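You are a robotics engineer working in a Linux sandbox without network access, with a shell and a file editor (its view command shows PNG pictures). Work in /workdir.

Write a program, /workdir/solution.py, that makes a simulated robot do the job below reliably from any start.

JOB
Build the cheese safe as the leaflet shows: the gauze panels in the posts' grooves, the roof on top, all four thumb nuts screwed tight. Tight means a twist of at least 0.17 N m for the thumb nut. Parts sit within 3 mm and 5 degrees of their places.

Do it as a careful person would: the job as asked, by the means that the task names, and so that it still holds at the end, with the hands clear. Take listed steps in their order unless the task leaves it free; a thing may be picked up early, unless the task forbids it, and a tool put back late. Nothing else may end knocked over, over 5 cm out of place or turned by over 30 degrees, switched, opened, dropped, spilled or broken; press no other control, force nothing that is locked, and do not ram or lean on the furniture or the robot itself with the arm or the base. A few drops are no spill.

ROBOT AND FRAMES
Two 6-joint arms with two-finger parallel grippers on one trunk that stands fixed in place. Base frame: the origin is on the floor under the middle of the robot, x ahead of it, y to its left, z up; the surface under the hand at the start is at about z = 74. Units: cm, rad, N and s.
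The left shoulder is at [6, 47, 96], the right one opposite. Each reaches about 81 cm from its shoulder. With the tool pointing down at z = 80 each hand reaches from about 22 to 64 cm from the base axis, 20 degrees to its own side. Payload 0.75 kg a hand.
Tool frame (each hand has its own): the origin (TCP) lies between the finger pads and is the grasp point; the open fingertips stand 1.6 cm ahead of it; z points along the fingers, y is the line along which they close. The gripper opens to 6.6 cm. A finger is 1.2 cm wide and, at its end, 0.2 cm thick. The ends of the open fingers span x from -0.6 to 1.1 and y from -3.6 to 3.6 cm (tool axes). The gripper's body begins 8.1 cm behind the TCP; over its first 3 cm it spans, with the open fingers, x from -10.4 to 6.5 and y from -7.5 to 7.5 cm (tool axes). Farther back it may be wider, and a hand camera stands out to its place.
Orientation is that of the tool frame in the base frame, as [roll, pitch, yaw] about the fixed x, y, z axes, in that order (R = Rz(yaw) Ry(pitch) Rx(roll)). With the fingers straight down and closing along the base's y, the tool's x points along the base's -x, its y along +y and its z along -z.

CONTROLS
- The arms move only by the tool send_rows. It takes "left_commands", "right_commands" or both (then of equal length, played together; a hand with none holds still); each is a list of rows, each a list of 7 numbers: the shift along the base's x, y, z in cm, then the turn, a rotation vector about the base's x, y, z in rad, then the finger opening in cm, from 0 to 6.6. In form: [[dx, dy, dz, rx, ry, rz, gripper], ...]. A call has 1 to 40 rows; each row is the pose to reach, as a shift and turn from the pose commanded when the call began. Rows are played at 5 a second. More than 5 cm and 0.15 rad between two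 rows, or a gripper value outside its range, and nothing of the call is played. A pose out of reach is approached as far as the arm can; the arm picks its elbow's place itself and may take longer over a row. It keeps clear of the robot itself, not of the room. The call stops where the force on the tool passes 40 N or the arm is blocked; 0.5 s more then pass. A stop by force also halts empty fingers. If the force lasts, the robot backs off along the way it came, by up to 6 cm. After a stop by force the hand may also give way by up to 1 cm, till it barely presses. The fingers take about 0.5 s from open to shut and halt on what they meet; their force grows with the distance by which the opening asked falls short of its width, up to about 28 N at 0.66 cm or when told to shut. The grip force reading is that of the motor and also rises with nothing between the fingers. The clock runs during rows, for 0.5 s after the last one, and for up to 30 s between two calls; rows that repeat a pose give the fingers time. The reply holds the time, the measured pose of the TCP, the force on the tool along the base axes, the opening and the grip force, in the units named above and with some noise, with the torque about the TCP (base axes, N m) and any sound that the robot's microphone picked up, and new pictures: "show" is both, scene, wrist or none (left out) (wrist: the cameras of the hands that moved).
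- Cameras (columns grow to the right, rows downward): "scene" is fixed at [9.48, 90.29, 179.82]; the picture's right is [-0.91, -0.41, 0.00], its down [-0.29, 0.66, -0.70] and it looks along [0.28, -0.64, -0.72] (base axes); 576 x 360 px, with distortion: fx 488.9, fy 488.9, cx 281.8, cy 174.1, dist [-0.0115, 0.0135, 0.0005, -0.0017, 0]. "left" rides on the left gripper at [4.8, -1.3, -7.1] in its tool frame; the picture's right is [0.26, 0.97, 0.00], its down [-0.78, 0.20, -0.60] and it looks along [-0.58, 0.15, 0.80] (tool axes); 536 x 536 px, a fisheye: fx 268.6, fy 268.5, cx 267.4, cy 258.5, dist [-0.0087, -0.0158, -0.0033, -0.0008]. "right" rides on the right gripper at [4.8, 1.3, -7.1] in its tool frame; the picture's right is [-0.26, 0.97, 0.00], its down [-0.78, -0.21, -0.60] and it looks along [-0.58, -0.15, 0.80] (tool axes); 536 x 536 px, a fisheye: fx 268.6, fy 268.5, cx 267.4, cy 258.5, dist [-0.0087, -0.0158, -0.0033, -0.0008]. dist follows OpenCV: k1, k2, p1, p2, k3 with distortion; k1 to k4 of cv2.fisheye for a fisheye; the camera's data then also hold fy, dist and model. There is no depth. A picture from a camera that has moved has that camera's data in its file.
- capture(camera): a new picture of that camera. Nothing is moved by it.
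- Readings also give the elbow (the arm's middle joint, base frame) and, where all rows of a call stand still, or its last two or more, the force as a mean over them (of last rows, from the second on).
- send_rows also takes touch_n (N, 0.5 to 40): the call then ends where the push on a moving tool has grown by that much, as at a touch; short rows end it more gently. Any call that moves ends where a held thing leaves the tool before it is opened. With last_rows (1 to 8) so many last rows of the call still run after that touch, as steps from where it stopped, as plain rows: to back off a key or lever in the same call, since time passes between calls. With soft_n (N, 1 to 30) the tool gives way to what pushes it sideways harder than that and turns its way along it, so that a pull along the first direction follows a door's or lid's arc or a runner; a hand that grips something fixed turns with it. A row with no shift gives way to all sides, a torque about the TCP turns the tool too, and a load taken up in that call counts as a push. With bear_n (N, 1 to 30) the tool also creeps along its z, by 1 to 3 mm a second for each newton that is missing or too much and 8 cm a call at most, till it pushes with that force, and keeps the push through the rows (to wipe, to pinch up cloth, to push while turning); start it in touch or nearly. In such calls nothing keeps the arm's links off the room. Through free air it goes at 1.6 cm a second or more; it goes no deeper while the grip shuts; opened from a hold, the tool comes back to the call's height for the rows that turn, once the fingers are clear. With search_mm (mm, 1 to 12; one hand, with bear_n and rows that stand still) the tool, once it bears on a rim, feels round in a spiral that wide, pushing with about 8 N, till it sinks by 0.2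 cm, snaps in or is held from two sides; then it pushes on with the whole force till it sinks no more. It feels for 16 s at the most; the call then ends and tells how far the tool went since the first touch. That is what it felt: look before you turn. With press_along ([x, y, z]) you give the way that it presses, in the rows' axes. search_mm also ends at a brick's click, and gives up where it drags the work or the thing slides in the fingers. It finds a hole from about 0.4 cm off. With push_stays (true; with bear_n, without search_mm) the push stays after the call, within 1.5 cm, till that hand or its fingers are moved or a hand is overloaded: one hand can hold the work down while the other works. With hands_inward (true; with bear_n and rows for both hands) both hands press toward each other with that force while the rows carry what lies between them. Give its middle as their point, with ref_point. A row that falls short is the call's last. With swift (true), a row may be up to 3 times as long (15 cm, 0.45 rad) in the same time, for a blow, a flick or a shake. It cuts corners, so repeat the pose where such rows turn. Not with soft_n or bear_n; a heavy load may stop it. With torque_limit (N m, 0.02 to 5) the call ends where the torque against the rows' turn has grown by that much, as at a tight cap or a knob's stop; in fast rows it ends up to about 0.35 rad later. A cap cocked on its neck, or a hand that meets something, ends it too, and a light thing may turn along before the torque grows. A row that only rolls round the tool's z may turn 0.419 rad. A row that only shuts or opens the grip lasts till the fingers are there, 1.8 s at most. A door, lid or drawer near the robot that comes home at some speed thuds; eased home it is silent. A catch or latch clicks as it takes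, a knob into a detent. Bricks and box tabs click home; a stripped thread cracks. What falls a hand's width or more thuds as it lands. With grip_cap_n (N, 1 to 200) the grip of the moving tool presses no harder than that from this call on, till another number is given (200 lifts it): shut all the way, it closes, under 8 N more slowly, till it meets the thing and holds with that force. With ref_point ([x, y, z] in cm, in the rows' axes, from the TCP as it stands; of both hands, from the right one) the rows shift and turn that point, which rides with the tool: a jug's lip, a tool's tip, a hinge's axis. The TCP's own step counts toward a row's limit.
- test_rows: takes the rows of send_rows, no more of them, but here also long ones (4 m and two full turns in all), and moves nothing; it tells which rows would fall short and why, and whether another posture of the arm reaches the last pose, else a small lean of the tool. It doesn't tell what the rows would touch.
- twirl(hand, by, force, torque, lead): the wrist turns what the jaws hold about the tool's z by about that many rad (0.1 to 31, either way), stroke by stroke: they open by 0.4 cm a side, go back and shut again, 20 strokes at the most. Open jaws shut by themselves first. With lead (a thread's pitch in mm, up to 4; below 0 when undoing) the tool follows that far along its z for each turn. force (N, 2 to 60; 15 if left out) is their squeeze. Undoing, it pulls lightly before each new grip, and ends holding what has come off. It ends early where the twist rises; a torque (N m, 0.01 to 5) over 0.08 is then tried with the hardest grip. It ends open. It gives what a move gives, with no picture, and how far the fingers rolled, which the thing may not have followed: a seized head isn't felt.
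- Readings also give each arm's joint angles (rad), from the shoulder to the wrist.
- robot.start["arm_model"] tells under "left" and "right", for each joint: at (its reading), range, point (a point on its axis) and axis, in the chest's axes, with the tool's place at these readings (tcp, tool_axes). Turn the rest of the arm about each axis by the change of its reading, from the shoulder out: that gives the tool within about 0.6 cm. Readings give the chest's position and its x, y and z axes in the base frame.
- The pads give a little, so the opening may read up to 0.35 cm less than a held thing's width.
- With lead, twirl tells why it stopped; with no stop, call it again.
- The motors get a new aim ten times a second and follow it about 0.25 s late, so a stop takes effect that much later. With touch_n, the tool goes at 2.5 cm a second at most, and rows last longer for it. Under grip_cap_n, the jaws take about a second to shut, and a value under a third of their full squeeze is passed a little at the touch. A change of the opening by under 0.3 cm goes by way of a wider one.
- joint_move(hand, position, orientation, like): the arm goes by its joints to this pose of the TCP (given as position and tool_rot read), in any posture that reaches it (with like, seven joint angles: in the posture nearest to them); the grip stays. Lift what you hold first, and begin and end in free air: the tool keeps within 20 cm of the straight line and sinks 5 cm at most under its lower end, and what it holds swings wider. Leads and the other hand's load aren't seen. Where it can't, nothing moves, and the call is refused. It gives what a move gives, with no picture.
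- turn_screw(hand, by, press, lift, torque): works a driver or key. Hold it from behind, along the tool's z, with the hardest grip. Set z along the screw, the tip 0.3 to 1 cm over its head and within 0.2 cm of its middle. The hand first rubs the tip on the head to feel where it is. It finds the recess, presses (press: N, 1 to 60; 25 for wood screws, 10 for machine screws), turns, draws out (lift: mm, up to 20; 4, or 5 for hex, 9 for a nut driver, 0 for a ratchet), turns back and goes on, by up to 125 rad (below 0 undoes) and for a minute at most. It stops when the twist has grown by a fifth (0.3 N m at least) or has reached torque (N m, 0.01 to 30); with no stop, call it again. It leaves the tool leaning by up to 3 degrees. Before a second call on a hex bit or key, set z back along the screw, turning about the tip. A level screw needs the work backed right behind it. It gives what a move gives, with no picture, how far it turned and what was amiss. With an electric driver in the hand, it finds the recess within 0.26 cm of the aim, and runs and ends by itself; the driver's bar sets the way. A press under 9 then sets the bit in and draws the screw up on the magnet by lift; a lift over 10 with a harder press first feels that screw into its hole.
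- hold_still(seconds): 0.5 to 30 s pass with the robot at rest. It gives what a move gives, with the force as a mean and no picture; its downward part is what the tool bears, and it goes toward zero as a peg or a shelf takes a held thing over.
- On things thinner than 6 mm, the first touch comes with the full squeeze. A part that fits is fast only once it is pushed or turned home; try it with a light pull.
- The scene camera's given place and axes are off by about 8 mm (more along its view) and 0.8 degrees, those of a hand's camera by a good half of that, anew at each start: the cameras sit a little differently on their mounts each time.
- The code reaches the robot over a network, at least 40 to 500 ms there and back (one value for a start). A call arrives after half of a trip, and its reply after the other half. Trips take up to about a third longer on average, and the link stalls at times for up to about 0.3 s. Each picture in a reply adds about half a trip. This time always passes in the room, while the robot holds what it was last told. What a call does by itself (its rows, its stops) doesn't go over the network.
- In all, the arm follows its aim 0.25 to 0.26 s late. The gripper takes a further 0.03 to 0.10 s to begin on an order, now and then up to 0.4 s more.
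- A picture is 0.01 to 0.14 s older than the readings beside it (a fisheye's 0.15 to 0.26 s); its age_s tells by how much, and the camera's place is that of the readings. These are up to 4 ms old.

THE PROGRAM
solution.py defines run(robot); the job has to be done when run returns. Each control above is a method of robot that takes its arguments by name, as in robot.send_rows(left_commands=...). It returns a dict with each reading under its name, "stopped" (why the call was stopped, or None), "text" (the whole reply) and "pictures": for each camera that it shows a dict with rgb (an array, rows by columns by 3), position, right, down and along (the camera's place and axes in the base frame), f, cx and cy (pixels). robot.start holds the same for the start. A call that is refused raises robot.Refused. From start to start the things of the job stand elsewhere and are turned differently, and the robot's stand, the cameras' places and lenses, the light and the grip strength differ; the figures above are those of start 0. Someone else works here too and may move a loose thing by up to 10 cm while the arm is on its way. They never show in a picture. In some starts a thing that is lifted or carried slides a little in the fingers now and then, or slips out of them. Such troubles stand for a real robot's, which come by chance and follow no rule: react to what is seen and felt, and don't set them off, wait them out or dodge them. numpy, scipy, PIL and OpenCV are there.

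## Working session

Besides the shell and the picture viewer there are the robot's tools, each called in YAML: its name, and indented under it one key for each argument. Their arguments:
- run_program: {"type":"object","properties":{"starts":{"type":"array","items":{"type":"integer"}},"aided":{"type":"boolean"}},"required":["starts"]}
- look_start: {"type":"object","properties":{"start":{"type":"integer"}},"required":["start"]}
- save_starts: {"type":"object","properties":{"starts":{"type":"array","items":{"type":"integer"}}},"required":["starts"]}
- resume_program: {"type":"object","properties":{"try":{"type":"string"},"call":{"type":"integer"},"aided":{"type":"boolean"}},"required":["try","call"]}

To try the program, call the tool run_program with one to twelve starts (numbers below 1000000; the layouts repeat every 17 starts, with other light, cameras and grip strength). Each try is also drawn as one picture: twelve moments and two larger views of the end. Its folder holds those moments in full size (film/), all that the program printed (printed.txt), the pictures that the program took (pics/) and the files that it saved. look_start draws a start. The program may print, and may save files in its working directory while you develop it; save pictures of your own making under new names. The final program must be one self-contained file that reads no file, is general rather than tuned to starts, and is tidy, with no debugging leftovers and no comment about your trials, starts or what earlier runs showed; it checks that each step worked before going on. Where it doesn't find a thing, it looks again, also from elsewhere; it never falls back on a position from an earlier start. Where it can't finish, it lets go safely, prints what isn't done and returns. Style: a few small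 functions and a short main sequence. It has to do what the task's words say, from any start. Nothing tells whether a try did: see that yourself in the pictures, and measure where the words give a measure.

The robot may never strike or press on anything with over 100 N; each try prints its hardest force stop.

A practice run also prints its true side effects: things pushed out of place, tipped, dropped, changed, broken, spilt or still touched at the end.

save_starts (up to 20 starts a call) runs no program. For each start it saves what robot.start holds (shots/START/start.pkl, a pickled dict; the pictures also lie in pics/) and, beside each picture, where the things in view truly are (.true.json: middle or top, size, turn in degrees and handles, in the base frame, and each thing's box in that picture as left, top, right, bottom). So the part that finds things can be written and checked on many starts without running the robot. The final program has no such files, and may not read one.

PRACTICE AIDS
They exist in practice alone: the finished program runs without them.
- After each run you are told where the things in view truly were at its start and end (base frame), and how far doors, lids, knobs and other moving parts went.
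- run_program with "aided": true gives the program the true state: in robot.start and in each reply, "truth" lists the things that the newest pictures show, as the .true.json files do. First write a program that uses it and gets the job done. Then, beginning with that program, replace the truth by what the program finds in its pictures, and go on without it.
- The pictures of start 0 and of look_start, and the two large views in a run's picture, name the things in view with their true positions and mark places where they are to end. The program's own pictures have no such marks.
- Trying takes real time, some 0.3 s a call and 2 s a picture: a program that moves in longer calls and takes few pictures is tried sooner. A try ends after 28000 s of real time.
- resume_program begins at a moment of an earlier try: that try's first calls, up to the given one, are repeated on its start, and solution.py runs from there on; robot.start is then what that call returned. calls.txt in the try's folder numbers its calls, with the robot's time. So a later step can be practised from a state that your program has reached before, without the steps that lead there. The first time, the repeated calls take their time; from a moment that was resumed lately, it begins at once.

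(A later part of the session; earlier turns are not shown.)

```bash
cd /workdir; cat dev/shapes.py dev/find.py dev/devhead.py
```

```text
# ---------------------------------------------------------------- shapes

TABLE_Z = 74.0
COLOUR = dict(table=(95, 130, 170), wood=(222, 192, 135), pale=(228, 198, 160), post=(205, 170, 125), slate=(82, 92, 112),
              hole=(52, 40, 27), green=(95, 155, 118), gauze=(135, 130, 125), brass=(170, 135, 70), knurl=(75, 65, 40),
              handle=(125, 85, 70), finger=(28, 28, 30))
PAINT = {name: i for i, name in enumerate(COLOUR)}
RGB = np.array(list(COLOUR.values()), float)
MIRRORS = [PAINT['brass'], PAINT['knurl']]


def solid(points, paint, edges=None):
    """A convex solid: its corners, face planes, edges (all, or those listed by corner) and paint."""
    points = np.array(points, float)
    planes = np.unique(ConvexHull(points).equations.round(6) + 0.0, axis=0)
    on = np.abs(points @ planes[:, :3].T + planes[:, 3]) < 1e-3
    if edges is None:
        edges = np.argwhere(np.triu(on.astype(int) @ on.T >= 2, 1))
    return points, planes, points[np.array(edges, int).reshape(-1, 2)], PAINT[paint]


def box(x, y, z, paint, edges=None):
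    x, y, z = (span(0, v) if np.isscalar(v) else v for v in (x, y, z))
    return solid([(a, b, c) for a in x for b in y for c in z], paint, edges)


def ring(x, y, z, width, sides):
    r = width / 2 * (1 + (PI / sides) ** 2 / 3)
    return [(x + r * np.cos(a), y + r * np.sin(a), z) for a in np.arange(sides) * 2 * PI / sides]


def disc(x, y, width, z, paint, sides=12):
    return solid(ring(x, y, z[0], width, sides) + ring(x, y, z[1], width, sides), paint)


def span(middle, size):
    return middle - size / 2, middle + size / 2


def panel_shape(length):
    stiles = [box(span(s * (length / 2 - 0.7), 1.4), 0.6, (0, 9.7), 'green') for s in (-1, 1)]
    rails = [box(length - 2.8, 0.6, z, 'green') for z in ((0, 1.2), (8.5, 9.7))]
    return stiles + rails + [box(length - 2.8, 0.1, (1.2, 8.5), 'gauze', ())]


def finger_shape(side):
    """The pointed end with the three edges that show, and a block that hides the rest; y counts from the pad."""
    tip = [(-0.18, 0.004, 1.567), (0.818, 0.004, 1.567), (0.818, 0.132, 1.567), (-1.776, 0.439, -3), (1.439, 1.462, -1.5),
           (-1.776, 1.6, -3), (1.439, 0.3, -1.5)]
    rest = [(x, y, z) for x in (-1.5, 1.9) for y, z in ((0.5, -1.5), (2.2, -0.8), (6, -3.5))]
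    rest += [(x, y, -6.5) for x in (-3.5, 2.5) for y in (0, 6)] + [(-2.2, 0.3, -3)]
    return [solid(np.multiply(tip, (1, side, 1)), 'finger', ((0, 1), (0, 3), (2, 4))),
            solid(np.multiply(rest, (1, side, 1)), 'finger', ())]


# Origins: the top of the base and of the holders, a post's shoulder, the underside of the other parts.
CORNERS = np.array([(-1, -1), (1, -1), (1, 1), (-1, 1)]) * (8.5, 6.5)
POST_HEIGHT, STUD_HEIGHT, ROOF_THICKNESS, NUT_HEIGHT = 9.8, 1.6, 1.0, 1.2
BASE = [box(21.4, 17.4, (-2, 0), 'wood'), box(13.6, 9.6, (-0.3, 0.005), 'slate')]
BASE += [box(span(x, 1.68), span(y, 1.68), (-0.3, 0.005), 'hole') for x, y in CORNERS]
POST = [box(x, y, (0, POST_HEIGHT), 'post') for x, y in (((-1.2, 0.6), (-1.2, 0.6)), ((0.36, 1.2), (0.36, 1.2)),
                                                          ((0.6, 1.2), (-1.2, -0.36)), ((-1.2, -0.36), (0.6, 1.2)))]
POST += [box(1.6, 1.6, (-1.3, 0), 'post'), disc(0, 0, 0.6, (POST_HEIGHT, POST_HEIGHT + STUD_HEIGHT), 'brass', 8)]
ROOF = [box(21.4, 17.4, (0, ROOF_THICKNESS), 'wood'), box(6.6, 1.8, (ROOF_THICKNESS, 3.8), 'handle', ())]
ROOF += [disc(x, y, 0.9, (0.4, ROOF_THICKNESS + 0.005), 'hole') for x, y in CORNERS]
NUT = [solid(ring(0, 0, 0, 2.38, 16) + ring(0, 0, 1.07, 2.38, 16) + ring(0, 0, NUT_HEIGHT, 2.18, 16), 'knurl'),
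       disc(0, 0, 2.2, (1.1, NUT_HEIGHT + 0.005), 'brass', 16), disc(0, 0, 0.62, (0.6, NUT_HEIGHT + 0.01), 'hole')]
POST_HOLDER, PANEL_HOLDER = [box(22, 5.6, (-2, 0), 'pale')], [box(18.4, 18.4, (-2.2, 0), 'pale')]
POST_SLOTS, PANEL_SLOTS = (-8.25, -2.75, 2.75, 8.25), ((-7.2, 11.7), (-2.4, 15.7), (2.4, 11.7), (7.2, 15.7))


# ---------------------------------------------------------------- finding things in a picture

CELL, PATCH = 0.5, 36
LOOSE = sigmas(4, 0.02, 0.001, 0.2)
GRID = np.stack(np.meshgrid(np.arange(0, 100, CELL), np.arange(-85, 85, CELL), indexing='ij'), -1)


def could_be(paint, f):
    """Which features fit a paint."""
    _, warm, green = np.moveaxis(f, -1, 0)
    wood = (warm > 0.08) & (green < 0.15)
    return dict(table=(warm < -0.08) & (green < 0.1), slate=(warm < 0.05) & (green < 0.1), wood=wood, post=wood,
                pale=(warm > -0.08) | (green > 0.1), green=green > 0.12, handle=(warm > 0.05) & (green < -0.01))[paint]


def from_above(view, z, hiding):
    """The picture's features on the level z, cell by cell, and where that level shows past the hiding bodies."""
    P = np.dstack([GRID, np.full(GRID.shape[:2], z)])
    uv, eye = view.pixel(P), view.camera.T[:3, 3]
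    steep = np.linalg.norm(P - eye, axis=2) < 1.9 * (eye[2] - TABLE_Z) + 5
    return sample(view.features, uv), view.sees(uv) & steep & (sample(hiding, (uv - 2) / 4) == 0)


def covered(view, bodies):
    """A coarse mask of what the bodies hide in the picture."""
    uv = np.stack(np.meshgrid(*[np.arange(2.0, len(view.open), 4)] * 2), -1)
    mask = (view.cast(bodies, uv.reshape(-1, 2))[1] > 0).reshape(uv.shape[:2])
    return cv2.dilate(mask.astype(np.uint8), np.ones((3, 3)))


def template(body):
    """A body, its load and the table round it from straight above: for each paint some points and their height."""
    size, eye = body.points.max(0) + 3, body.T[:3, 3] + (0, 0, 1e4)
    points = np.random.default_rng(0).uniform(-1, 1, (2500, 3)) * size * (1, 1, 0)
    far, paint, _ = cast(body.family(), eye, (apply(body.T, points) - eye) / 1e4)
    for name in ('table', 'slate', 'wood', 'post', 'pale', 'green', 'handle'):
        m = (paint == PAINT[name]) & ((name != 'table') | (np.abs(points) > size - 2).any(1))
        if m.sum() > 15:
            yield name, points[m][:80, :2], max(TABLE_Z, eye[2] - np.median(far[m]))


def best_match(view, body, within):
    """The pose on the table, at most that far from the body's, where its paints fit the picture best."""
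    hiding, layers = covered(view, [b for b in body.belief.bodies() if b.root is not body]), []
    for paint, points, z in template(body):
        f, seen = from_above(view, z, hiding)
        fits = could_be(paint, f).astype(np.uint8)
        layers.append((np.pad(np.where(seen, 2 * cv2.dilate(fits, np.ones((3, 3))) + fits, 1), PATCH), points))
    best, near = (0.0, body.T), np.linalg.norm(GRID - body.T[:2, 3], axis=2) < within
    for yaw in np.radians(np.arange(0, 360, 6)):
        score = near.astype(np.float32)
        for value, points in layers:
            cells = np.round(points @ rot_z(yaw)[:2, :2].T / CELL).astype(int) + PATCH
            score *= sum(value[i:i + near.shape[0], j:j + near.shape[1]] for i, j in cells) / np.float32(3 * len(cells))
        k = np.unravel_index(score.argmax(), score.shape)
        if score[k] > best[0]:
            best = score[k], pose(np.r_[GRID[k], body.T[2, 3]], rot_z(yaw))
    return best


def nut_spots(view, z):
    """Places on the level z, likeliest first, where a small round patch stands out from an even ground."""
    on_table = z < TABLE_Z + 0.5
    hiding = [b for b in view.camera.belief.bodies() if on_table or b.name in ('finger', 'nut')]
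    f, seen = from_above(view, z + 0.8, covered(view, hiding))
    ground = cv2.medianBlur(np.clip(100 * (f - (3, 0, 0)) + 128, 0, 255).astype(np.uint8), 13) / 100 + (1.72, -1.28, -1.28)
    odd = np.minimum(np.linalg.norm(f - ground, axis=2) / 0.2, 1)
    r = np.hypot(*np.mgrid[-6:7, -6:7]) * CELL
    inside, around = (lambda a, m=m: cv2.filter2D(a.astype(np.float32), -1, m / m.sum()) for m in (r < 1.2, (r > 2.1) & (r < 3.1)))
    score = (inside(odd * seen) - 1.5 * around(odd * seen) / (around(seen) + 0.01)) * (around(seen) > 0.4)
    score *= could_be('table' if on_table else 'wood', ground)
    peaks = np.argwhere((score > 0.5) & (score == cv2.dilate(score, np.ones((7, 7)))))
    return [(score[i, j], pose(np.r_[GRID[i, j], z])) for i, j in sorted(peaks, key=lambda k: -score[k[0], k[1]])]


def lock(view, bodies, enough=0.3, widest=40):
    """Fit the bodies; undo the fit unless enough of their edges agree."""
    belief = view.camera.belief
    saved = belief.save()
    if fit(view, bodies, widest) < enough:
        belief.restore(saved)
        return False
    return True


def nudge(view, body, T):
    """Take it that the body shows at T: the camera was off if it can have been by so much, else the body is new there."""
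    belief, p = body.belief, body.T[:3, 3]
    J = body.slopes() - view.camera.slopes()
    J = np.r_[(J[:3] + np.cross(J[3:].T, p).T)[:2], J[5:]]
    miss = np.r_[(T[:3, 3] - p)[:2], heading(T @ inv(body.T))]
    pull = np.linalg.solve(J @ belief.cov @ J.T + np.diag([0.5, 0.5, 0.1]) ** 2, miss)
    if body.found and miss @ pull < 12:
        body.doubt(sigmas(0.3, 0, 0, 0.03))
        for frame in belief.frames:
            frame.correct(frame.state, belief.cov[frame.cols] @ J.T @ pull)
    else:
        body.put(T, None, LOOSE)


def search(view, body, within):
    """Find a thing that stands on the table by its paints, then fit it either way round."""
    belief = body.belief
    likeness, T = best_match(view, body, within)
    if likeness < 0.5:
        return False
    T = T if np.cos(heading(T @ inv(body.T))) > 0 else T @ pose(R=rot_z(PI))
    saved, results = belief.save(), []
    for turn, handicap in ((0, 0), (PI, 0.05)):
        nudge(view, body, T @ pose(R=rot_z(turn)))
        results.append((fit(view, body.family(), 16) - handicap, belief.save()))
        belief.restore(saved)
    score, state = max(results, key=lambda r: r[0])
    note('search', body, likeness, [r[0] for r in results])  # DEV
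    if score > 0.45:
        belief.restore(state)
    return score > 0.45


def find_nut(view, nut, near, within):
    """Find a nut that lies on the level of a place, at most that far from it."""
    saved, nut.found = nut.belief.save(), False
    for likeness, T in nut_spots(view, near[2])[:6]:
        if np.linalg.norm(T[:3, 3] - near) < within:
            nut.put(T, None, LOOSE * (1, 1, 1, 1, 1, 0))
            if lock(view, [nut], 1.25 - likeness, 8):
                return True
    nut.belief.restore(saved)
    return False


import pickle, time, os
LOG = []
RESUME = None
np.set_printoptions(precision=2, suppress=True, linewidth=200)
D = np.radians
def fmt(a):
    if isinstance(a, (float, np.floating)): return '%.2f' % a
    if isinstance(a, np.ndarray) and a.shape == (6,): return '[%.2f %.2f %.2f|%.0f %.0f %.0f]' % (*a[:3], *(1e3 * a[3:]))
    return str(a)
def say(*a):
    with open('trace.txt', 'a') as f: print('c%d t%.0f' % (Spy.calls, Spy.clock), *map(fmt, a), file=f)
def note(kind, *a):
    if kind == 'move':
        arm, T, way, lead, usual = a
        LOG.append(dict(kind=kind, h=arm.hand, q=arm.joints.q, goal=arm.angles(T), way=way, lead=lead, usual=usual, force=arm.reply[arm.hand + '_contact_force']))
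    if kind == 'view':
        view, arm, used, shown = a
        im = cv2.resize(view.rgb.astype(np.uint8), None, fx=1.5, fy=1.5, interpolation=cv2.INTER_CUBIC)
        for uv, good, _ in view.drawn.values():
            for p, g in zip(uv, good): cv2.circle(im, np.int32(((p + .5) * 1.5 - .5) * 16), 12, (0, 255, 0) if g else (255, 0, 0), -1, cv2.LINE_AA, 4)
        cv2.imwrite('v%03d.jpg' % Spy.calls, im[..., ::-1], [1, 88])
        say('  view', arm.hand[0], 'fing %.2f' % np.mean([f.score for f in arm.fingers]), ' '.join(
            ('' if r in shown else 'LOST') + '(' + ' '.join('%s:%.2f/%d' % (b.name, b.score, b.count) for b in r.family() if b.count) + ')' for r in used))
    if kind == 'say': say(*a)
    if kind == 'nut': report(*a)
    if kind == 'after': AFTER(*a)
    if kind == 'search': say('  search', a[0].name, a[1], np.round(a[2], 2))
    if kind == 'state': pickle.dump(dump_state(a[0]), open('state%03d.pkl' % Spy.calls, 'wb')); say('STATE', Spy.calls)
    if kind == 'before':
        LOG.append(dict(kind=kind, call=Spy.calls, state=dump_state(a[0]), h=a[1].hand))
    if kind == 'resume' and RESUME:
        load_state(a[0], pickle.load(open(RESUME, 'rb'))); return True
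AFTER = lambda *a: None
def tr(arm, word, near=None, r=3):
    return [(x['centre'], x['yaw'], x['tilt']) for x in arm.reply.get('truth') or [] if word in x['name'] and (near is None or np.hypot(*(np.array(x['centre']) - near)[:2]) < r)]
def report(tag, arm, nut):
    r = arm.reply; seat = nut.seat if nut.parent is not arm.tool else nut
    say(tag, 'tz %.2f' % (-read_tool(r, arm.hand)[:3, 2] @ r[arm.hand + '_wrist_torque']), 'roll %.3f' % arm.roll, 'lead6 %.0f' % (1e3 * (ik(arm.hand, arm.aim) - arm.joints.q)[5]),
        'gap', arm.gap, 'tool', arm.tool.T[:3, 3] - seat.T[:3, 3], r[arm.hand + '_contact_force'], tr(arm, 'nut', seat.T[:3, 3], 2), tr(arm, 'roof'))
class Spy:
    calls = 0; clock = 0
    def __init__(s, robot): s.robot = robot; s.start = robot.start; s.Refused = robot.Refused; s.t0 = time.time()
    def __getattr__(s, name):
        def call(**kw):
            t = time.time(); r = getattr(s.robot, name)(**kw); Spy.calls += 1; Spy.clock = r['clock']
            LOG.append(dict(kind='call', name=name, kw=kw, reply=r, real=time.time() - t))
            if r.get('stopped'): say('  STOP', r['stopped'])
            if r.get('sound'): say('  SOUND', r['sound'])
            return r
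        return call
def run(robot):
    robot = Spy(robot)
    try: main(robot)
    finally:
        print('calls', Spy.calls, 'clock', round(Spy.clock), 'real', round(time.time() - robot.t0), 'in calls', round(sum(l.get('real', 0) for l in LOG)))
        pickle.dump(LOG, open('log.pkl', 'wb'))
def tpose(t, dz=0): return pose(np.array(t['centre']) + [0, 0, dz], rot_z(D(t['yaw'])))
def extra(r):
    skip = ('clock', 'left_', 'right_', 'chest', 'left joints', 'right joints', 'truth')
    return ' | '.join(l for l in r['text'].split('\n') if not l.startswith(skip))[:600]
def all_seats(b): return b.sockets + b.grooves + [b.crown] + b.studs
def dump_state(b):
    B = b.belief; ix = {id(f): i for i, f in enumerate(B.frames)}
    seat = lambda s: all_seats(b).index(s) if s in all_seats(b) else (ix.get(id(s.parent)), s.state, s.depth)
    return dict(cov=B.cov.copy(), frames=[(f.state, ix.get(id(f.parent)), f.found, seat(f.seat) if hasattr(f, 'seat') else None) for f in B.frames],
                turned=[n.turned for n in b.nuts], arms=[(a.aim, a.opening, a.joints.q, ix.get(id(a.held)), a.gap) for a in b.arms], bare=b.bare.astype(np.int8))
def load_state(b, S, read=True):
    B = b.belief; B.cov = S['cov'].copy(); fr = lambda p: None if p is None else B.frames[p]; b.bare = S['bare'].astype(float)
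    for f, (s, p, k, seat) in zip(B.frames, S['frames']):
        f.state, f.parent, f.found = s, fr(p), k
        if seat is not None: f.seat = all_seats(b)[seat] if isinstance(seat, int) else Seat(fr(seat[0]), *seat[1:])
    for n, t in zip(b.nuts, S.get('turned', ())): n.turned = t
    for a, (aim, o, q, held, gap) in zip(b.arms, S['arms']):
        a.aim, a.opening, a.joints.q, a.held, a.gap = aim, o, q, fr(held), gap
        if read: a.read(a.reply); a.samples = 3
```

```bash
cd /workdir; cat dev/kin.py dev/vis.py
```

```text
import cv2
import numpy as np
from scipy.ndimage import maximum_filter1d
from scipy.spatial import ConvexHull
from scipy.spatial.transform import Rotation

# ---------------------------------------------------------------- poses and arm kinematics

PI = np.pi
SIDE = {'left': -1.0, 'right': 1.0}
UPPER_ARM, FOREARM, HAND = np.array([5.955, 0, 30.0]), 30.0, 19.97
LOW = np.array([-3.054, -1.815, 0.035, -3.054, -1.832, -3.054])
HIGH = np.array([3.054, 1.221, 3.106, 3.054, 2.199, 3.054])


def rot_x(a):
    return np.array([[1, 0, 0], [0, np.cos(a), -np.sin(a)], [0, np.sin(a), np.cos(a)]])


def rot_y(a):
    return np.array([[np.cos(a), 0, np.sin(a)], [0, 1, 0], [-np.sin(a), 0, np.cos(a)]])


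def rot_z(a):
    return np.array([[np.cos(a), -np.sin(a), 0], [np.sin(a), np.cos(a), 0], [0, 0, 1]])


def pose(p=(0, 0, 0), R=np.eye(3)):
    T = np.eye(4)
    T[:3, :3], T[:3, 3] = R, p
    return T


def inv(T):
    return pose(-T[:3, :3].T @ T[:3, 3], T[:3, :3].T)


def apply(T, points):
    return np.asarray(points, float) @ T[:3, :3].T + T[:3, 3]


def rotvec(R):
    return Rotation.from_matrix(R).as_rotvec()


def twist(x):
    return pose(x[:3], cv2.Rodrigues(np.array(x[3:], float))[0])


def untwist(T):
    return np.r_[T[:3, 3], rotvec(T[:3, :3])]


def adjoint(T):
    """Carries a small shift and turn from the frame T into its parent's."""
    return np.block([[T[:3, :3], np.cross(T[:3, 3], T[:3, :3].T).T], [np.zeros((3, 3)), T[:3, :3]]])


def raised(T, height):
    return pose((0, 0, height)) @ T


def flat(T):
    return complex(*T[:2, 3])


def heading(T):
    return np.arctan2(T[1, 0], T[0, 0])


def down(yaw, lean=0.0):
    """The tool pointing down, its camera looking toward yaw; lean tips the fingers that way."""
    return rot_z(yaw) @ rot_y(PI - lean)


def shoulder(hand):
    return np.array([6, -47 * SIDE[hand], 96])


def fk(hand, q):
    s = SIDE[hand]
    waist = rot_z(s * q[0])
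    forearm = waist @ rot_y(q[1] + q[2])
    R = forearm @ rot_z(s * q[3]) @ rot_y(q[4]) @ rot_z(s * q[5])
    return pose(shoulder(hand) + waist @ rot_y(q[1]) @ UPPER_ARM + forearm[:, 2] * FOREARM + R[:, 2] * HAND, R)


def ik(hand, T):
    """Elbow-up, wrist-down joint angles for a tool pose; the arm is stretched where it is out of reach."""
    s, wrist = SIDE[hand], T[:3, 3] - HAND * T[:3, 2] - shoulder(hand)
    upper, crook = np.linalg.norm(UPPER_ARM), np.arctan2(UPPER_ARM[0], UPPER_ARM[2])
    bend = np.arccos(np.clip((wrist @ wrist - upper ** 2 - FOREARM ** 2) / (2 * upper * FOREARM), -1, 1))
    waist = np.arctan2(wrist[1], wrist[0])
    lift = np.arctan2(np.hypot(*wrist[:2]), wrist[2]) - np.arctan2(FOREARM * np.sin(bend), upper + FOREARM * np.cos(bend))
    W = (rot_z(waist) @ rot_y(lift + bend)).T @ T[:3, :3]
    return np.array([s * waist, lift - crook, bend + crook, s * np.arctan2(W[1, 2], W[0, 2]),
                     np.arccos(np.clip(W[2, 2], -1, 1)), s * np.arctan2(W[2, 1], -W[2, 0])])


def read_tool(reply, hand):
    return pose(reply[hand + '_position'], Rotation.from_euler('xyz', reply[hand + '_tool_rot']).as_matrix())


# ---------------------------------------------------------------- what is known: frames with a joint uncertainty

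class Belief:
    """All estimated frames and the covariance of their errors, six numbers each."""

    def __init__(self):
        self.frames, self.cov = [], np.zeros((0, 0))

    def add(self, frame):
        self.frames.append(frame)
        self.cov = np.pad(self.cov, (0, 6))
        return slice(len(self.cov) - 6, len(self.cov))

    def bodies(self):
        return [f for f in self.frames if isinstance(f, Body) and f.root.found]

    def save(self):
        return self.cov.copy(), [(f.state, f.parent, f.found) for f in self.frames]

    def restore(self, saved):
        self.cov = saved[0].copy()
        for f, values in zip(self.frames, saved[1]):
            f.state, f.parent, f.found = values


def sigmas(across, up, tilt, turn):
    return np.array([across, across, up, tilt, tilt, turn])


class Frame:
    """A pose in a parent frame, or in the room."""

    def __init__(self, belief, state, parent, sigma):
        self.belief, self.state, self.parent, self.cols = belief, state, parent, belief.add(self)
        self.found = parent is not None
        self.doubt(sigma)

    def doubt(self, sigma, keep=1.0, about=np.eye(4)):
        """Add uncertainty about a pose in the frame; with keep under 1 the error is also less tied to what is known."""
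        cov, spread = self.belief.cov, adjoint(about) * (sigma + 1e-5)
        cov[self.cols] *= keep
        cov[:, self.cols] *= keep
        cov[self.cols, self.cols] += spread @ spread.T

    def put(self, T, parent, sigma):
        """Start afresh at pose T in the room, riding on parent."""
        self.parent, self.state, self.found = parent, T if parent is None else inv(parent.T) @ T, True
        self.doubt(sigma, keep=0)

    @property
    def T(self):
        return self.state if self.parent is None else self.parent.T @ self.state

    def correct(self, state, error):
        self.state = state @ twist(error)

    def slopes(self):
        """How the frame shifts and turns about the room's origin with each number of the belief."""
        J = np.zeros((6, len(self.belief.cov))) if self.parent is None else self.parent.slopes()
        J[:, self.cols] = adjoint(self.T)
        return J


class Joints(Frame):
    """The end of an arm: the read angles q and, as state, the offsets by which they are wrong."""

    def __init__(self, belief, hand):
        super().__init__(belief, np.zeros(6), None, np.full(6, 0.05))
        self.hand, self.q = hand, np.zeros(6)

    @property
    def T(self):
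        return fk(self.hand, self.q + self.state)

    def correct(self, state, error):
        self.state = state + error

    def slopes(self):
        J, back = np.zeros((6, len(self.belief.cov))), inv(self.T)
        J[:, self.cols] = np.transpose([untwist(fk(self.hand, self.q + self.state + d) @ back) for d in 1e-6 * np.eye(6)]) / 1e-6
        return J


class Body(Frame):
    """A frame with a shape of convex solids. score: the share of its count of edge points that fitted last."""

    def __init__(self, belief, name, solids, state=np.eye(4), parent=None, sigma=np.zeros(6)):
        super().__init__(belief, state, parent, sigma)
        self.name, self.score, self.count = name, 0.0, 0
        self.points, self.planes, self.edges = (np.concatenate([s[i] for s in solids]) for i in range(3))
        self.first = np.cumsum([0] + [len(s[1]) for s in solids[:-1]])
        self.part = np.repeat(np.arange(len(solids)), [len(s[1]) for s in solids])
        self.paint = np.array([s[3] for s in solids])

    @property
    def root(self):
        return self.parent.root if isinstance(self.parent, Body) else self

    def family(self):
        """The body and all that rides on it."""
        return [self] + [b for f in self.belief.frames if f.parent is self for b in f.family()]

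    def gap(self, points):
        """About how far each point is from the body; below zero inside it."""
        P = apply(inv(self.T), points)
        return np.maximum.reduceat(P @ self.planes[:, :3].T + self.planes[:, 3], self.first, -1).min(-1)

    def hit(self, origin, rays):
        """Which rays come near the body; the distance, paint and surface normal where they meet it."""
        T = self.T
        o, d = apply(inv(T), origin), rays @ T[:3, :3] + 1e-12
        a, b = (self.points.min(0) - o) / d, (self.points.max(0) - o) / d
        near = np.flatnonzero(np.minimum(a, b).max(1).clip(0) <= np.maximum(a, b).min(1))
        facing = d[near] @ self.planes[:, :3].T
        t = -(self.planes[:, :3] @ o + self.planes[:, 3]) / facing
        front = np.where(facing < 0, t, -np.inf)
        enter = np.maximum.reduceat(front, self.first, 1)
        leave = np.minimum.reduceat(np.where(facing > 0, t, np.inf), self.first, 1)
        enter = np.where((enter <= leave) & (enter > 0), enter, np.inf)
        k = enter.argmin(1)
        face = np.where(self.part == k[:, None], front, -np.inf).argmax(1)
        return near, enter.min(1), self.paint[k], self.planes[face, :3] @ T[:3, :3].T

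    def outline(self, eye, step):
        """Points on the body's edges, about step rad apart as seen from eye, and the edges' directions."""
        a, b = apply(self.T, self.edges).transpose(1, 0, 2)
        length = np.linalg.norm(b - a, axis=1)
        n = (length / (step * np.linalg.norm((a + b) / 2 - eye, axis=1).clip(7))).astype(int).clip(1)
        k = np.repeat(np.arange(len(n)), n)
        share = (np.arange(len(k)) - (np.cumsum(n) - n)[k] + 0.7) / (n[k] + 0.4)
        return a[k] + share[:, None] * (b - a)[k], ((b - a) / length[:, None])[k]


# ---------------------------------------------------------------- fitting the shapes' edges to a picture

def features(rgb):
    """Brightness, warmth and greenness; the last two hardly change with shade."""
    r, g, b = np.moveaxis(np.asarray(rgb, np.float32), -1, 0)
    s = r + g + b + 30
    return np.stack([0.5 * np.log(s), 2 * (r - b) / s, 1.5 * (2 * g - r - b) / s], -1)


def sample(image, uv):
    uv = uv.astype(np.float32)
    return cv2.remap(image, uv[..., 0], uv[..., 1], cv2.INTER_LINEAR, borderMode=cv2.BORDER_REPLICATE)


class View:
    """A fisheye picture and the frame of its camera."""

    def __init__(self, picture, camera):
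        self.camera, self.rgb = camera, np.ascontiguousarray(picture['rgb'][..., :3]).astype(np.float32)
        self.features = features(cv2.GaussianBlur(self.rgb, (0, 0), 0.7))
        self.f, self.c = np.array([picture['f'], picture['fy']]), np.array([picture['cx'], picture['cy']])
        self.dist = np.asarray(picture['dist'], float)
        self.drawn = {}  # DEV
        v, u = np.indices(self.rgb.shape[:2])
        self.open = (np.hypot(u - self.c[0], v - self.c[1]) < 0.985 * self.f[0]) & (np.minimum(u, v) > 3) & (u < len(u) - 4) & (v < 470)

    def bend(self, angle):
        return np.polyval(np.r_[self.dist[::-1], 1], np.minimum(angle, 1.45) ** 2)

    def pixel(self, points):
        P = apply(inv(self.camera.T), points)
        r = np.hypot(P[..., 0], P[..., 1]) + 1e-9
        angle = np.arctan2(r, P[..., 2])
        return P[..., :2] * (angle * self.bend(angle) / r)[..., None] * self.f + self.c

    def ray(self, uv):
        m = (np.asarray(uv, float) - self.c) / self.f
        angle = r = np.hypot(m[..., 0], m[..., 1]) + 1e-9
        for _ in range(5):
            angle = r / self.bend(angle)
        return np.concatenate([m * (np.sin(angle) / r)[..., None], np.cos(angle)[..., None]], -1) @ self.camera.T[:3, :3].T

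    def sees(self, uv):
        i = np.clip(np.round(uv).astype(int), 0, len(self.open) - 1)
        return self.open[i[..., 1], i[..., 0]]

    def cast(self, bodies, uv):
        return cast(bodies, self.camera.T[:3, 3], self.ray(uv))


def cast(bodies, eye, rays):
    """Distance, paint and normal of what the rays meet; just under the table where they meet no body."""
    far = (TABLE_Z - eye[2]) / np.minimum(rays[:, 2], -0.02) + 5.0
    paint, normal = np.zeros(len(rays), int), np.tile([0, 0, 1.0], (len(rays), 1))
    for body in bodies:
        i, d, p, n = body.hit(eye, rays)
        m = d < far[i]
        far[i[m]], paint[i[m]], normal[i[m]] = d[m], p[m], n[m]
    return far, paint, normal


def visible_edges(view, used):
    """Edge points that should show: place, pixel, normal, owner, the change of colour across, and whether it is clean."""
    eye, bodies = view.camera.T[:3, 3], view.camera.belief.bodies()
    parts = [b.outline(eye, 4 / view.f[0]) for b in used]
    P, along = (np.concatenate([p[i] for p in parts]) for i in (0, 1))
    owner = np.repeat(np.arange(len(used)), [len(p[0]) for p in parts])
    uv = view.pixel(P)
    t = view.pixel(P + 0.01 * along) - uv
    size = np.linalg.norm(t, axis=1)
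    m = view.sees(uv) & (size > 0.003)
    P, uv, owner, n = P[m], uv[m], owner[m], np.c_[-t[m, 1], t[m, 0]] / size[m, None]
    (d0, p0, n0), (d1, p1, n1) = (view.cast(bodies, uv + s * 0.02 * n) for s in (-1, 1))
    shaped = (np.abs(d0 - d1) > 0.15) | ((n0 * n1).sum(1) < 0.6)
    m = ((p0 != p1) | shaped & (p0 != PAINT['finger'])) & (np.abs(np.minimum(d0, d1) - np.linalg.norm(P - eye, axis=1)) < 0.06)
    P, uv, owner, n, p0, p1, n0, n1 = (a[m] for a in (P, uv, owner, n, p0, p1, n0, n1))
    (_, q0, m0), (_, q1, m1) = (view.cast(bodies, uv + s * 1.8 * n) for s in (-1, 1))
    clean = (q0 == p0) & (q1 == p1) & ((m0 * n0).sum(1) > 0.6) & ((m1 * n1).sum(1) > 0.6)
    a, b = (features(RGB[p] * (0.66 + 0.34 * k[:, 2:].clip(0, 1))) for p, k in ((q0, m0), (q1, m1)))
    mirrors = np.isin(q0, MIRRORS) | np.isin(q1, MIRRORS)
    return P, uv, n, owner, np.where(mirrors[:, None] & (q0 != q1)[:, None], (0.21, 0, 0), b - a), clean


def edge_strength(view, uv, n, change, reach):
    """For each point, how well an edge of the expected kind fits at each offset along its normal."""
    offsets = np.arange(-reach - 1, reach + 1.1, 0.5)
    at, t = uv[:, None] + offsets[:, None] * n[:, None], np.c_[n[:, 1], -n[:, 0]][:, None]
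    f = (sample(view.features, at + t) + sample(view.features, at - t)) / 2
    step, size = f[:, 4:] - f[:, :-4], np.linalg.norm(change, axis=1)[:, None]
    signed, total = (step * (change / (size + 1e-6))[:, None]).sum(2).clip(0), np.linalg.norm(step, axis=2) + 1e-6
    g = np.where(size > 0.22, signed ** 2 / total, total)
    g = np.where(g >= maximum_filter1d(g, 5, axis=1), g, 0) * view.sees(at[:, 2:-2])
    return offsets[2:-2], g * g / (g * g + (0.03 + 0.13 * size) ** 2)


def exact_edge(view, uv, n, offset):
    """The sub-pixel offset of the colour step that lies near the given one."""
    t = np.c_[n[:, 1], -n[:, 0]][:, None]
    for _ in range(2):
        at = uv[:, None] + (offset[:, None] + np.linspace(-2, 2, 9))[..., None] * n[:, None]
        c = sample(view.rgb, at + t) + sample(view.rgb, at) + sample(view.rgb, at - t)
        d = c[:, -1:] - c[:, :1]
        level = ((c - c[:, :1]) * d).sum(2) / ((d * d).sum(2) + 1e-3)
        offset = offset + np.clip(2.25 - 0.5 * level.sum(1), -0.7, 0.7)
    return offset


def rough_match(J, offsets, strength, worth, moved, reach):
    """Random search for the correction that puts most points on edges."""
    rng = np.random.default_rng(0)
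    power, ways = np.linalg.eigh(J.T @ J / len(J))
    power, ways = power[-10:].clip(0), ways[:, -10:]
    spread, x = (power > 0.05) / np.sqrt(1 + 2 * power / reach ** 2), np.zeros(10)
    for width in (reach / 4, reach / 7, reach / 12):
        soft = np.minimum(cv2.GaussianBlur(strength.astype(np.float32), (0, 1), 2 * width, sigmaY=0.01) * 5 * width, 1)
        tries = np.r_[[x], x + rng.normal(size=(700, 10)) * spread * rng.uniform(0.2, 1.2, (700, 1))]
        i = np.clip(np.round((tries @ (J @ ways).T - offsets[0]) * 2).astype(int), 0, len(offsets) - 1)
        x = tries[(soft[np.arange(len(J)), i] @ worth - ((tries + moved @ ways) ** 2).sum(1)).argmax()]
        spread = spread / 2
    return ways @ x


def fit(view, used, widest=40):
    """Correct the belief till the edges of the used bodies lie on those in the picture; give the share that does."""
    belief = view.camera.belief
    root = np.linalg.cholesky(belief.cov + 1e-12 * np.eye(len(belief.cov)))
    states, moved = [f.state for f in belief.frames], np.zeros(len(root))
    for body in used:
        body.score = body.count = 0
    reach = None
    while reach != 3:
        P, uv, n, owner, change, clean = visible_edges(view, used)
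        if len(P) < 10:
            return 0.0
        slope = np.stack([((view.pixel(P + 1e-3 * e) - uv) * n).sum(1) / 1e-3 for e in np.eye(3)], 1)
        lever, own = np.c_[slope, np.cross(P, slope)], view.camera.slopes()
        J = np.concatenate([lever[owner == i] @ ((b.slopes() - own) @ root) for i, b in enumerate(used)])
        reach = max(3, round(reach / 2.2)) if reach else int(np.clip(3 + 3.5 * np.sqrt((J * J).sum(1).mean()), 8, widest))
        offsets, strength = edge_strength(view, uv, n, change, reach)
        contrast = np.linalg.norm(change, axis=1)
        x = rough_match(J, offsets, strength, np.clip(contrast / 0.35, 0.2, 1), moved, reach) if reach > 5 else np.zeros(len(root))
        for width in (2.5, 1.5, 1.0) if reach > 3 else (1.2, 0.8):
            k = (strength * np.exp(-0.5 * ((offsets - (J @ x)[:, None]) / (1.5 * width)) ** 2)).argmax(1)
            found, sure = offsets[k] if reach > 4 else exact_edge(view, uv, n, offsets[k]), strength[np.arange(len(k)), k]
            for _ in range(3):
                miss = found - J @ x
                weight = sure * np.where(clean, 1, 0.15) / (1 + (miss / (0.7 * width)) ** 2) ** 2
                H = J.T * weight @ J + np.eye(len(root))
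                x = np.linalg.solve(H, J.T * weight @ found - moved)
        moved = moved + x
        for frame, state in zip(belief.frames, states):
            frame.correct(state, root[frame.cols] @ moved)
    belief.cov = root @ np.linalg.solve(H, root.T)
    good, told = (sure > 0.3) & (np.abs(miss) < 1.0), contrast > 0.15
    for i, body in enumerate(used):
        body.count = (told & (owner == i)).sum()
        body.score = good[told & (owner == i)].sum() / max(body.count, 1)
    view.drawn[used[0]] = (uv + (J @ x)[:, None] * n, good, np.sqrt(moved @ moved))  # DEV
    return good[told].sum() / max(told.sum(), 10)
```

```bash
cd /workdir; cat dev/x4.py; cat dev/dry.py; cat dry.sh; cat dev/t14.py; cat dev/util.py
```

```text
RESUME='/workdir/runs/020_start60/state045.pkl'
def place_base(bench): pass
old_lower = lower
KK = [0]
def lower(bench, arm, seat, turn):
    part = arm.held
    if part.name != 'panel': return old_lower(bench, arm, seat, turn)
    KK[0] += 1
    steps = entry(part, seat.depth)
    goal = lambda step: seat.T @ step @ turn @ inv(part.state)
    posts = sorted(bench.posts, key=lambda p: np.linalg.norm((p.T - seat.T)[:3, 3]))[:2]
    def observe(tag, watch=False):
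        part.loosen(0.05, 0.04)
        for p in posts: p.doubt(sigmas(0, 0, 0.05, 0.02))
        bench.look(arm, seat.parent)
        if watch:
            w = bench.watch(arm, seat.T[:3, 3]); bench.look(w, seat.parent)
            truth = tr(w, 'panel', seat.T[:3, 3], 4), tr(w, 'post', seat.T[:3, 3], 10)
        else: truth = tr(arm, 'panel', seat.T[:3, 3], 4), tr(arm, 'post', seat.T[:3, 3], 10)
        tops = [apply(inv(seat.T) @ p.T, (0, 0, 9.8)) for p in posts]
        say(tag, untwist(inv(seat.T) @ part.T @ inv(turn)), 'lean %.1f' % np.degrees(np.arccos(-part.state[2, 2])), np.round(tops, 2)[:, :2].tolist(), ['%.2f' % p.score for p in posts], truth)
        for p in posts: p.put(p.seat.T, p.seat.parent, SEATED)
    bench.travel(arm, arm.nearest(goal(steps[0]), REACH - 0.5), look=True)
    end = lambda x, a, b, z: pose((x, -(a + b) / 2, seat.depth + z), rot_z((b - a) / np.ptp(part.points[:, 0])))
    bad = steps[:5] + ([end(1, 0, 0.5, -0.8), end(0, 0, 0.5, -0.8), end(0, 0, 0.45, -2.5)] if KK[0] != 2 else [end(0.2, 0, 1.9, -.8), end(0.2, 0, 0.3, -0.8), end(0, 0, 0, -2.5)])
    for tag, path in (('bad', bad), ('good', steps)):
        observe('hover')
        arm.move(*map(goal, path), speed=0.4, free=False, look=True, halts=True)
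        observe(tag, True)
        if tag == 'bad':
            arm.move(raised(arm.tool.T, (seat.T @ steps[0] - part.T)[2, 3]), goal(steps[0]), speed=0.6, look=True, halts=True)
    arm.move(*[goal(pose((0, 0, z))) for z in np.linspace(steps[-1][2, 3], -0.35, 5)[1:]], speed=0.35, free=False, look=True)
    observe('home')
    return True
COUNT = [0]
def AFTER(bench, arm, nut):
    COUNT[0] += 1
    if COUNT[0] in (1, 4):
        for k in range(8 if COUNT[0] == 1 else 22):
            if arm.roll > 2.95 or abs(arm.gap - nut.width) > 0.3: break
            a = arm.aim @ pose(R=rot_z(0.04)); arm.send([a] * 3, show='wrist'); report('step', arm, nut)
            if COUNT[0] == 1 and abs(arm.reply[arm.hand + '_wrist_torque'][2]) > 0.38: break
# kinematic dry run of the job from the stored surveys: no pictures, perfect moves; reports near-collisions
exec(open('/workdir/dev/util.py').read())
src=open('/workdir/dev/devhead.py').read(); exec(src[src.index('def all_seats'):]); exec(src[src.index('def fmt'):src.index('def say')])
VERB='-v' in sys.argv
def extra(r): return ''
class Fake:
    class Refused(Exception): pass
    def __init__(s,start): s.start=start; s.r=dict(start,pictures=None); s.t=0; s.calls=0; s.worst=(9,''); s.nv=0
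    def put(s,h,T):
        s.r=dict(s.r); s.r[h+'_position']=T[:3,3]; s.r[h+'_tool_rot']=Rotation.from_matrix(T[:3,:3]).as_euler('xyz')
    def send_rows(s,**kw):
        for h in SIDE:
            rows=kw.get(h+'_commands')
            if not rows: continue
            A=bench.arms[h=='right']; T0=read_tool(s.r,h); rows=np.array(rows); assert len(rows)<=40
            pts=obstacles(bench,T0[:3,3],A.held) if 0 else np.concatenate([np.r_[b.outline(np.array([40,0,170.]),.015)[0]] for b in bench.things(A.held)])
            for r in rows:
                T=pose(T0[:3,3]+r[:3],Rotation.from_rotvec(r[3:6]).as_matrix()@T0[:3,:3]); Tt=fk(h,ik(h,T)+A.joints.state)@A.tool.state
                x,y,z=apply(inv(Tt),pts).T
                c=min(np.max([np.abs(x+1.95)-8.45,np.abs(y)-7.5,z+8.1],0).min(),np.max([np.abs(x-5)-2,np.abs(y)-3.5,z+5.8],0).min())
                if c<s.worst[0]: s.worst=(round(c,1),'hand %s c%d %s'%(h,s.calls,A.held and A.held.name))
                if A.held and len(rows)>12 and kw.get('show'):
                    P=apply(Tt@A.held.state@inv(A.held.T),A.held.outline(np.array([40,0,170.]),.01)[0])
                    c=min(b.gap(P).min() for b in bench.things(A.held))
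                    if c<min(s.worst[0],.15) and np.linalg.norm(r[:3])>1.5: s.worst=(round(c,1),'load %s c%d'%(A.held.name,s.calls))
            s.put(h,T); s.r[h+'_finger_gap']=rows[-1,6] or s.width; s.t+=len(rows)*.2+.7; s.calls+=1
        return s.r
    def twirl(s,**kw): return dict(s.r,**{'fingers rolled':3})
def note(kind,*a):
    if kind=='say':
        if a[0]=='route': rb.width=dict(post=2.3,panel=.5,roof=1.8,nut=2.25)[a[1]]; line.append('%s%s%.0f%s:%.0f'%(a[1][:2],a[3][0].upper(),a[5],'' if a[-1] else '*',a[2]))
        if a[0]=='slide': rb.width=1.36; line.append('slide%s%.2f:%.0f'%(a[3][0].upper(),a[2],a[1]))
        if a[0]=='site': line.append('(%.0f,%.0f,%.0f c%.0f e%.0f)'%(a[1][0].real,a[1][0].imag,a[2][0],a[3],a[6]))
        if VERB: print(rb.calls,*map(fmt,a))
    if kind=='resume':
        global bench; bench=a[0]; load_state(bench,pickle.load(open(f'/workdir/dev/survey/{L}.pkl','rb')),False)
        for A in bench.arms: rb.put(A.hand,fk(A.hand,A.joints.q))
        for A in bench.arms: A.read(rb.r); A.aim=A.neutral()
        return True
Arm.play=lambda s,q:np.zeros((2,6))
def nolook(s,arm,wanted=None):
    rb.nv+=1
    for b in s.things(): b.score=1
    return None,s.things()
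def screw_down(*a): return True
SHOW={}
Bench.look=nolook
for a in sys.argv[1:]:
    if a.endswith(".py"): exec(open(a).read())
for L in [int(a) for a in sys.argv[1:] if a.isdigit()]:
    rb=Fake(pickle.load(open(f'/workdir/shots/{L}/start.pkl','rb'))); line=[]; t0=time.time(); main(rb)
    print(L,' '.join(line),'| t%.0f c%d v%d'%(rb.t,rb.calls,rb.nv),rb.worst,'%.0fs'%(time.time()-t0),flush=True)
cd /workdir; (python3 dev/dry.py 0 1 2 3 4 5 6 7 > /tmp/a.txt 2>&1 & python3 dev/dry.py 8 9 10 11 12 13 14 15 16 > /tmp/b.txt 2>&1; wait); cat /tmp/a.txt /tmp/b.txt | sed 's/np.float64//' | cut -c1-600
exec(open('/workdir/dev/util.py').read())
def note(k,*a):
    if k=='search': print('    search',a[0].name,'%.2f'%a[1],np.round(a[2],2))
ims=[]
for s in map(int,sys.argv[1:]):
    C=logged(f'01[23]_start{s}'); B=Belief(); rb=Replay(C[0]['reply']); arms={h:Arm(rb,B,h) for h in SIDE}
    tr={t['name']:t for c in C for t in c['reply'].get('truth') or []}; tn=np.array([t['centre'] for t in truth(s) if 'nut' in t['name']])
    base=Body(B,'cheese safe base',BASE,pose((0,0,76))); roof=Body(B,'cheese safe roof',ROOF,pose((0,0,74))); ph=Body(B,'post holder',POST_HOLDER,pose((0,0,76),rot_z(-PI/2))); nh=Body(B,'panel holder',PANEL_HOLDER,pose((0,0,76.2),rot_z(-PI/2)))
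    posts=[Body(B,'post',POST,pose((x,0,0)),ph,sigmas(.05,.02,.01,.02)) for x in POST_SLOTS]
    pan=[Body(B,'panel',panel_shape(l),pose((0,y,-1.7)),nh,sigmas(.1,.02,.02,.005)) for y,l in PANEL_SLOTS]
    nuts=[Body(B,'nut',NUT) for _ in range(8)]
    for k,c in enumerate([c for c in C if c['reply'].get('pictures')]):
        if k%4==3: continue
        for h,p in c['reply']['pictures'].items():
            A=arms[h]; A.read(c['reply']); v=View(p,A.camera); t0=time.time(); out=[]
            lock(v,A.fingers)
            for b in sorted((base,nh,roof,ph),key=lambda b:not b.found):
                ok=b.found and lock(v,b.family(),.45) or search(v,b,15 if b.found else 200)
                out.append('%s:%d %.2f/%d'%(b.name[-6:],ok,b.score,b.count))
            for n in nuts:
                if n.found: ok=lock(v,[n],.3); out.append('n%d %.2f/%d'%(ok,n.score,n.count))
            for sc,T in nut_spots(v,TABLE_Z):
                n=[n for n in nuts if not n.found][0]; n.put(T,None,sigmas(4,.02,.001,0)); ok=lock(v,[n],.5,8); n.found=ok
                out.append('NEW(%.2f %.0f,%.0f d%.1f) %.2f/%d'%(sc,T[0,3],T[1,3],np.linalg.norm(tn[:,:2]-T[:2,3],axis=1).min(),n.score,n.count))
            print(s,h[0],' '.join(out),'%.1fs'%(time.time()-t0)); ims.append(draw(v,1,(0,0,536,400)))
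    for b in (base,nh,roof,ph): t=tr[b.name]; print('  ',b.name,b.found,b.T[:2,3]-t['centre'][:2],round((np.degrees(heading(b.T))-t['yaw']+90)%360-90,1))
    print('  nuts',[float(round(np.linalg.norm(tn[:,:2]-n.T[:2,3],axis=1).min(),1)) for n in nuts if n.found])
save(ims[-6:],3)
import os
os.environ['OMP_NUM_THREADS']=os.environ['OPENBLAS_NUM_THREADS']='1'
import json, pickle, glob, sys, time
import numpy as np
np.set_printoptions(precision=3,suppress=True,linewidth=200)
for _f in ('kin','shapes','vis','find','arm','bench','job'):
    if os.path.exists(f'/workdir/dev/{_f}.py'): exec(compile(open(f'/workdir/dev/{_f}.py').read(),f'/workdir/dev/{_f}.py','exec'))
D=np.radians
def load(path):
    p = json.load(open(path.replace('.png', '.json'))); p['rgb'] = cv2.imread(path)[..., ::-1].copy()
    return p
def read_pose(pic):
    U, _, V = np.linalg.svd(np.c_[pic['right'], pic['down'], pic['along']])
    return pose(pic['position'], U @ V)
def draw(v,s=1.5,crop=None,mask=False):
    im=v.rgb.astype(np.uint8).copy()
    if mask:
        vv,u=np.indices((268,268))*2.; f=(v.cast(v.camera.belief.bodies(),np.c_[u.ravel(),vv.ravel()])[1]==PAINT['finger']).reshape(268,268)
        f=cv2.resize(f.astype(np.uint8),(536,536))|~v.open
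        e=cv2.morphologyEx(f.astype(np.uint8),cv2.MORPH_GRADIENT,np.ones((2,2),np.uint8))>0; im[e]=(200,0,200)
    im=cv2.resize(im,None,fx=s,fy=s,interpolation=cv2.INTER_CUBIC)
    for uv,good,_ in v.drawn.values():
        for p,g in zip(uv,good): cv2.circle(im,np.int32(((p+.5)*s-.5)*16),12,(0,255,0) if g else (255,0,0),-1,cv2.LINE_AA,4)
    if crop: im=im[int(crop[1]*s):int(crop[3]*s),int(crop[0]*s):int(crop[2]*s)]
    return im
def save(ims,cols=2,out='/workdir/pics/m.png'):
    h=max(i.shape[0] for i in ims); w=max(i.shape[1] for i in ims)
    cols=min(cols,len(ims)); W=np.zeros((h*((len(ims)+cols-1)//cols),w*cols,3),np.uint8)
    for k,i in enumerate(ims): W[h*(k//cols):h*(k//cols)+i.shape[0],w*(k%cols):w*(k%cols)+i.shape[1]]=i
    cv2.imwrite(out,W[...,::-1])
def truth(s): return json.load(open(f'/workdir/shots/{s%17}/pics/000_scene.true.json'))['things']
def tpose(t,dz=0): return pose(np.array(t['centre'])+[0,0,dz],rot_z(D(t['yaw'])))

class Replay:
    def __init__(s,start): s.start=start
    class Refused(Exception): pass
def logged(run): return [l for l in pickle.load(open(glob.glob(f'/workdir/runs/{run}')[0]+'/log.pkl','rb')) if l['kind']=='call']
def note(*a): pass
```

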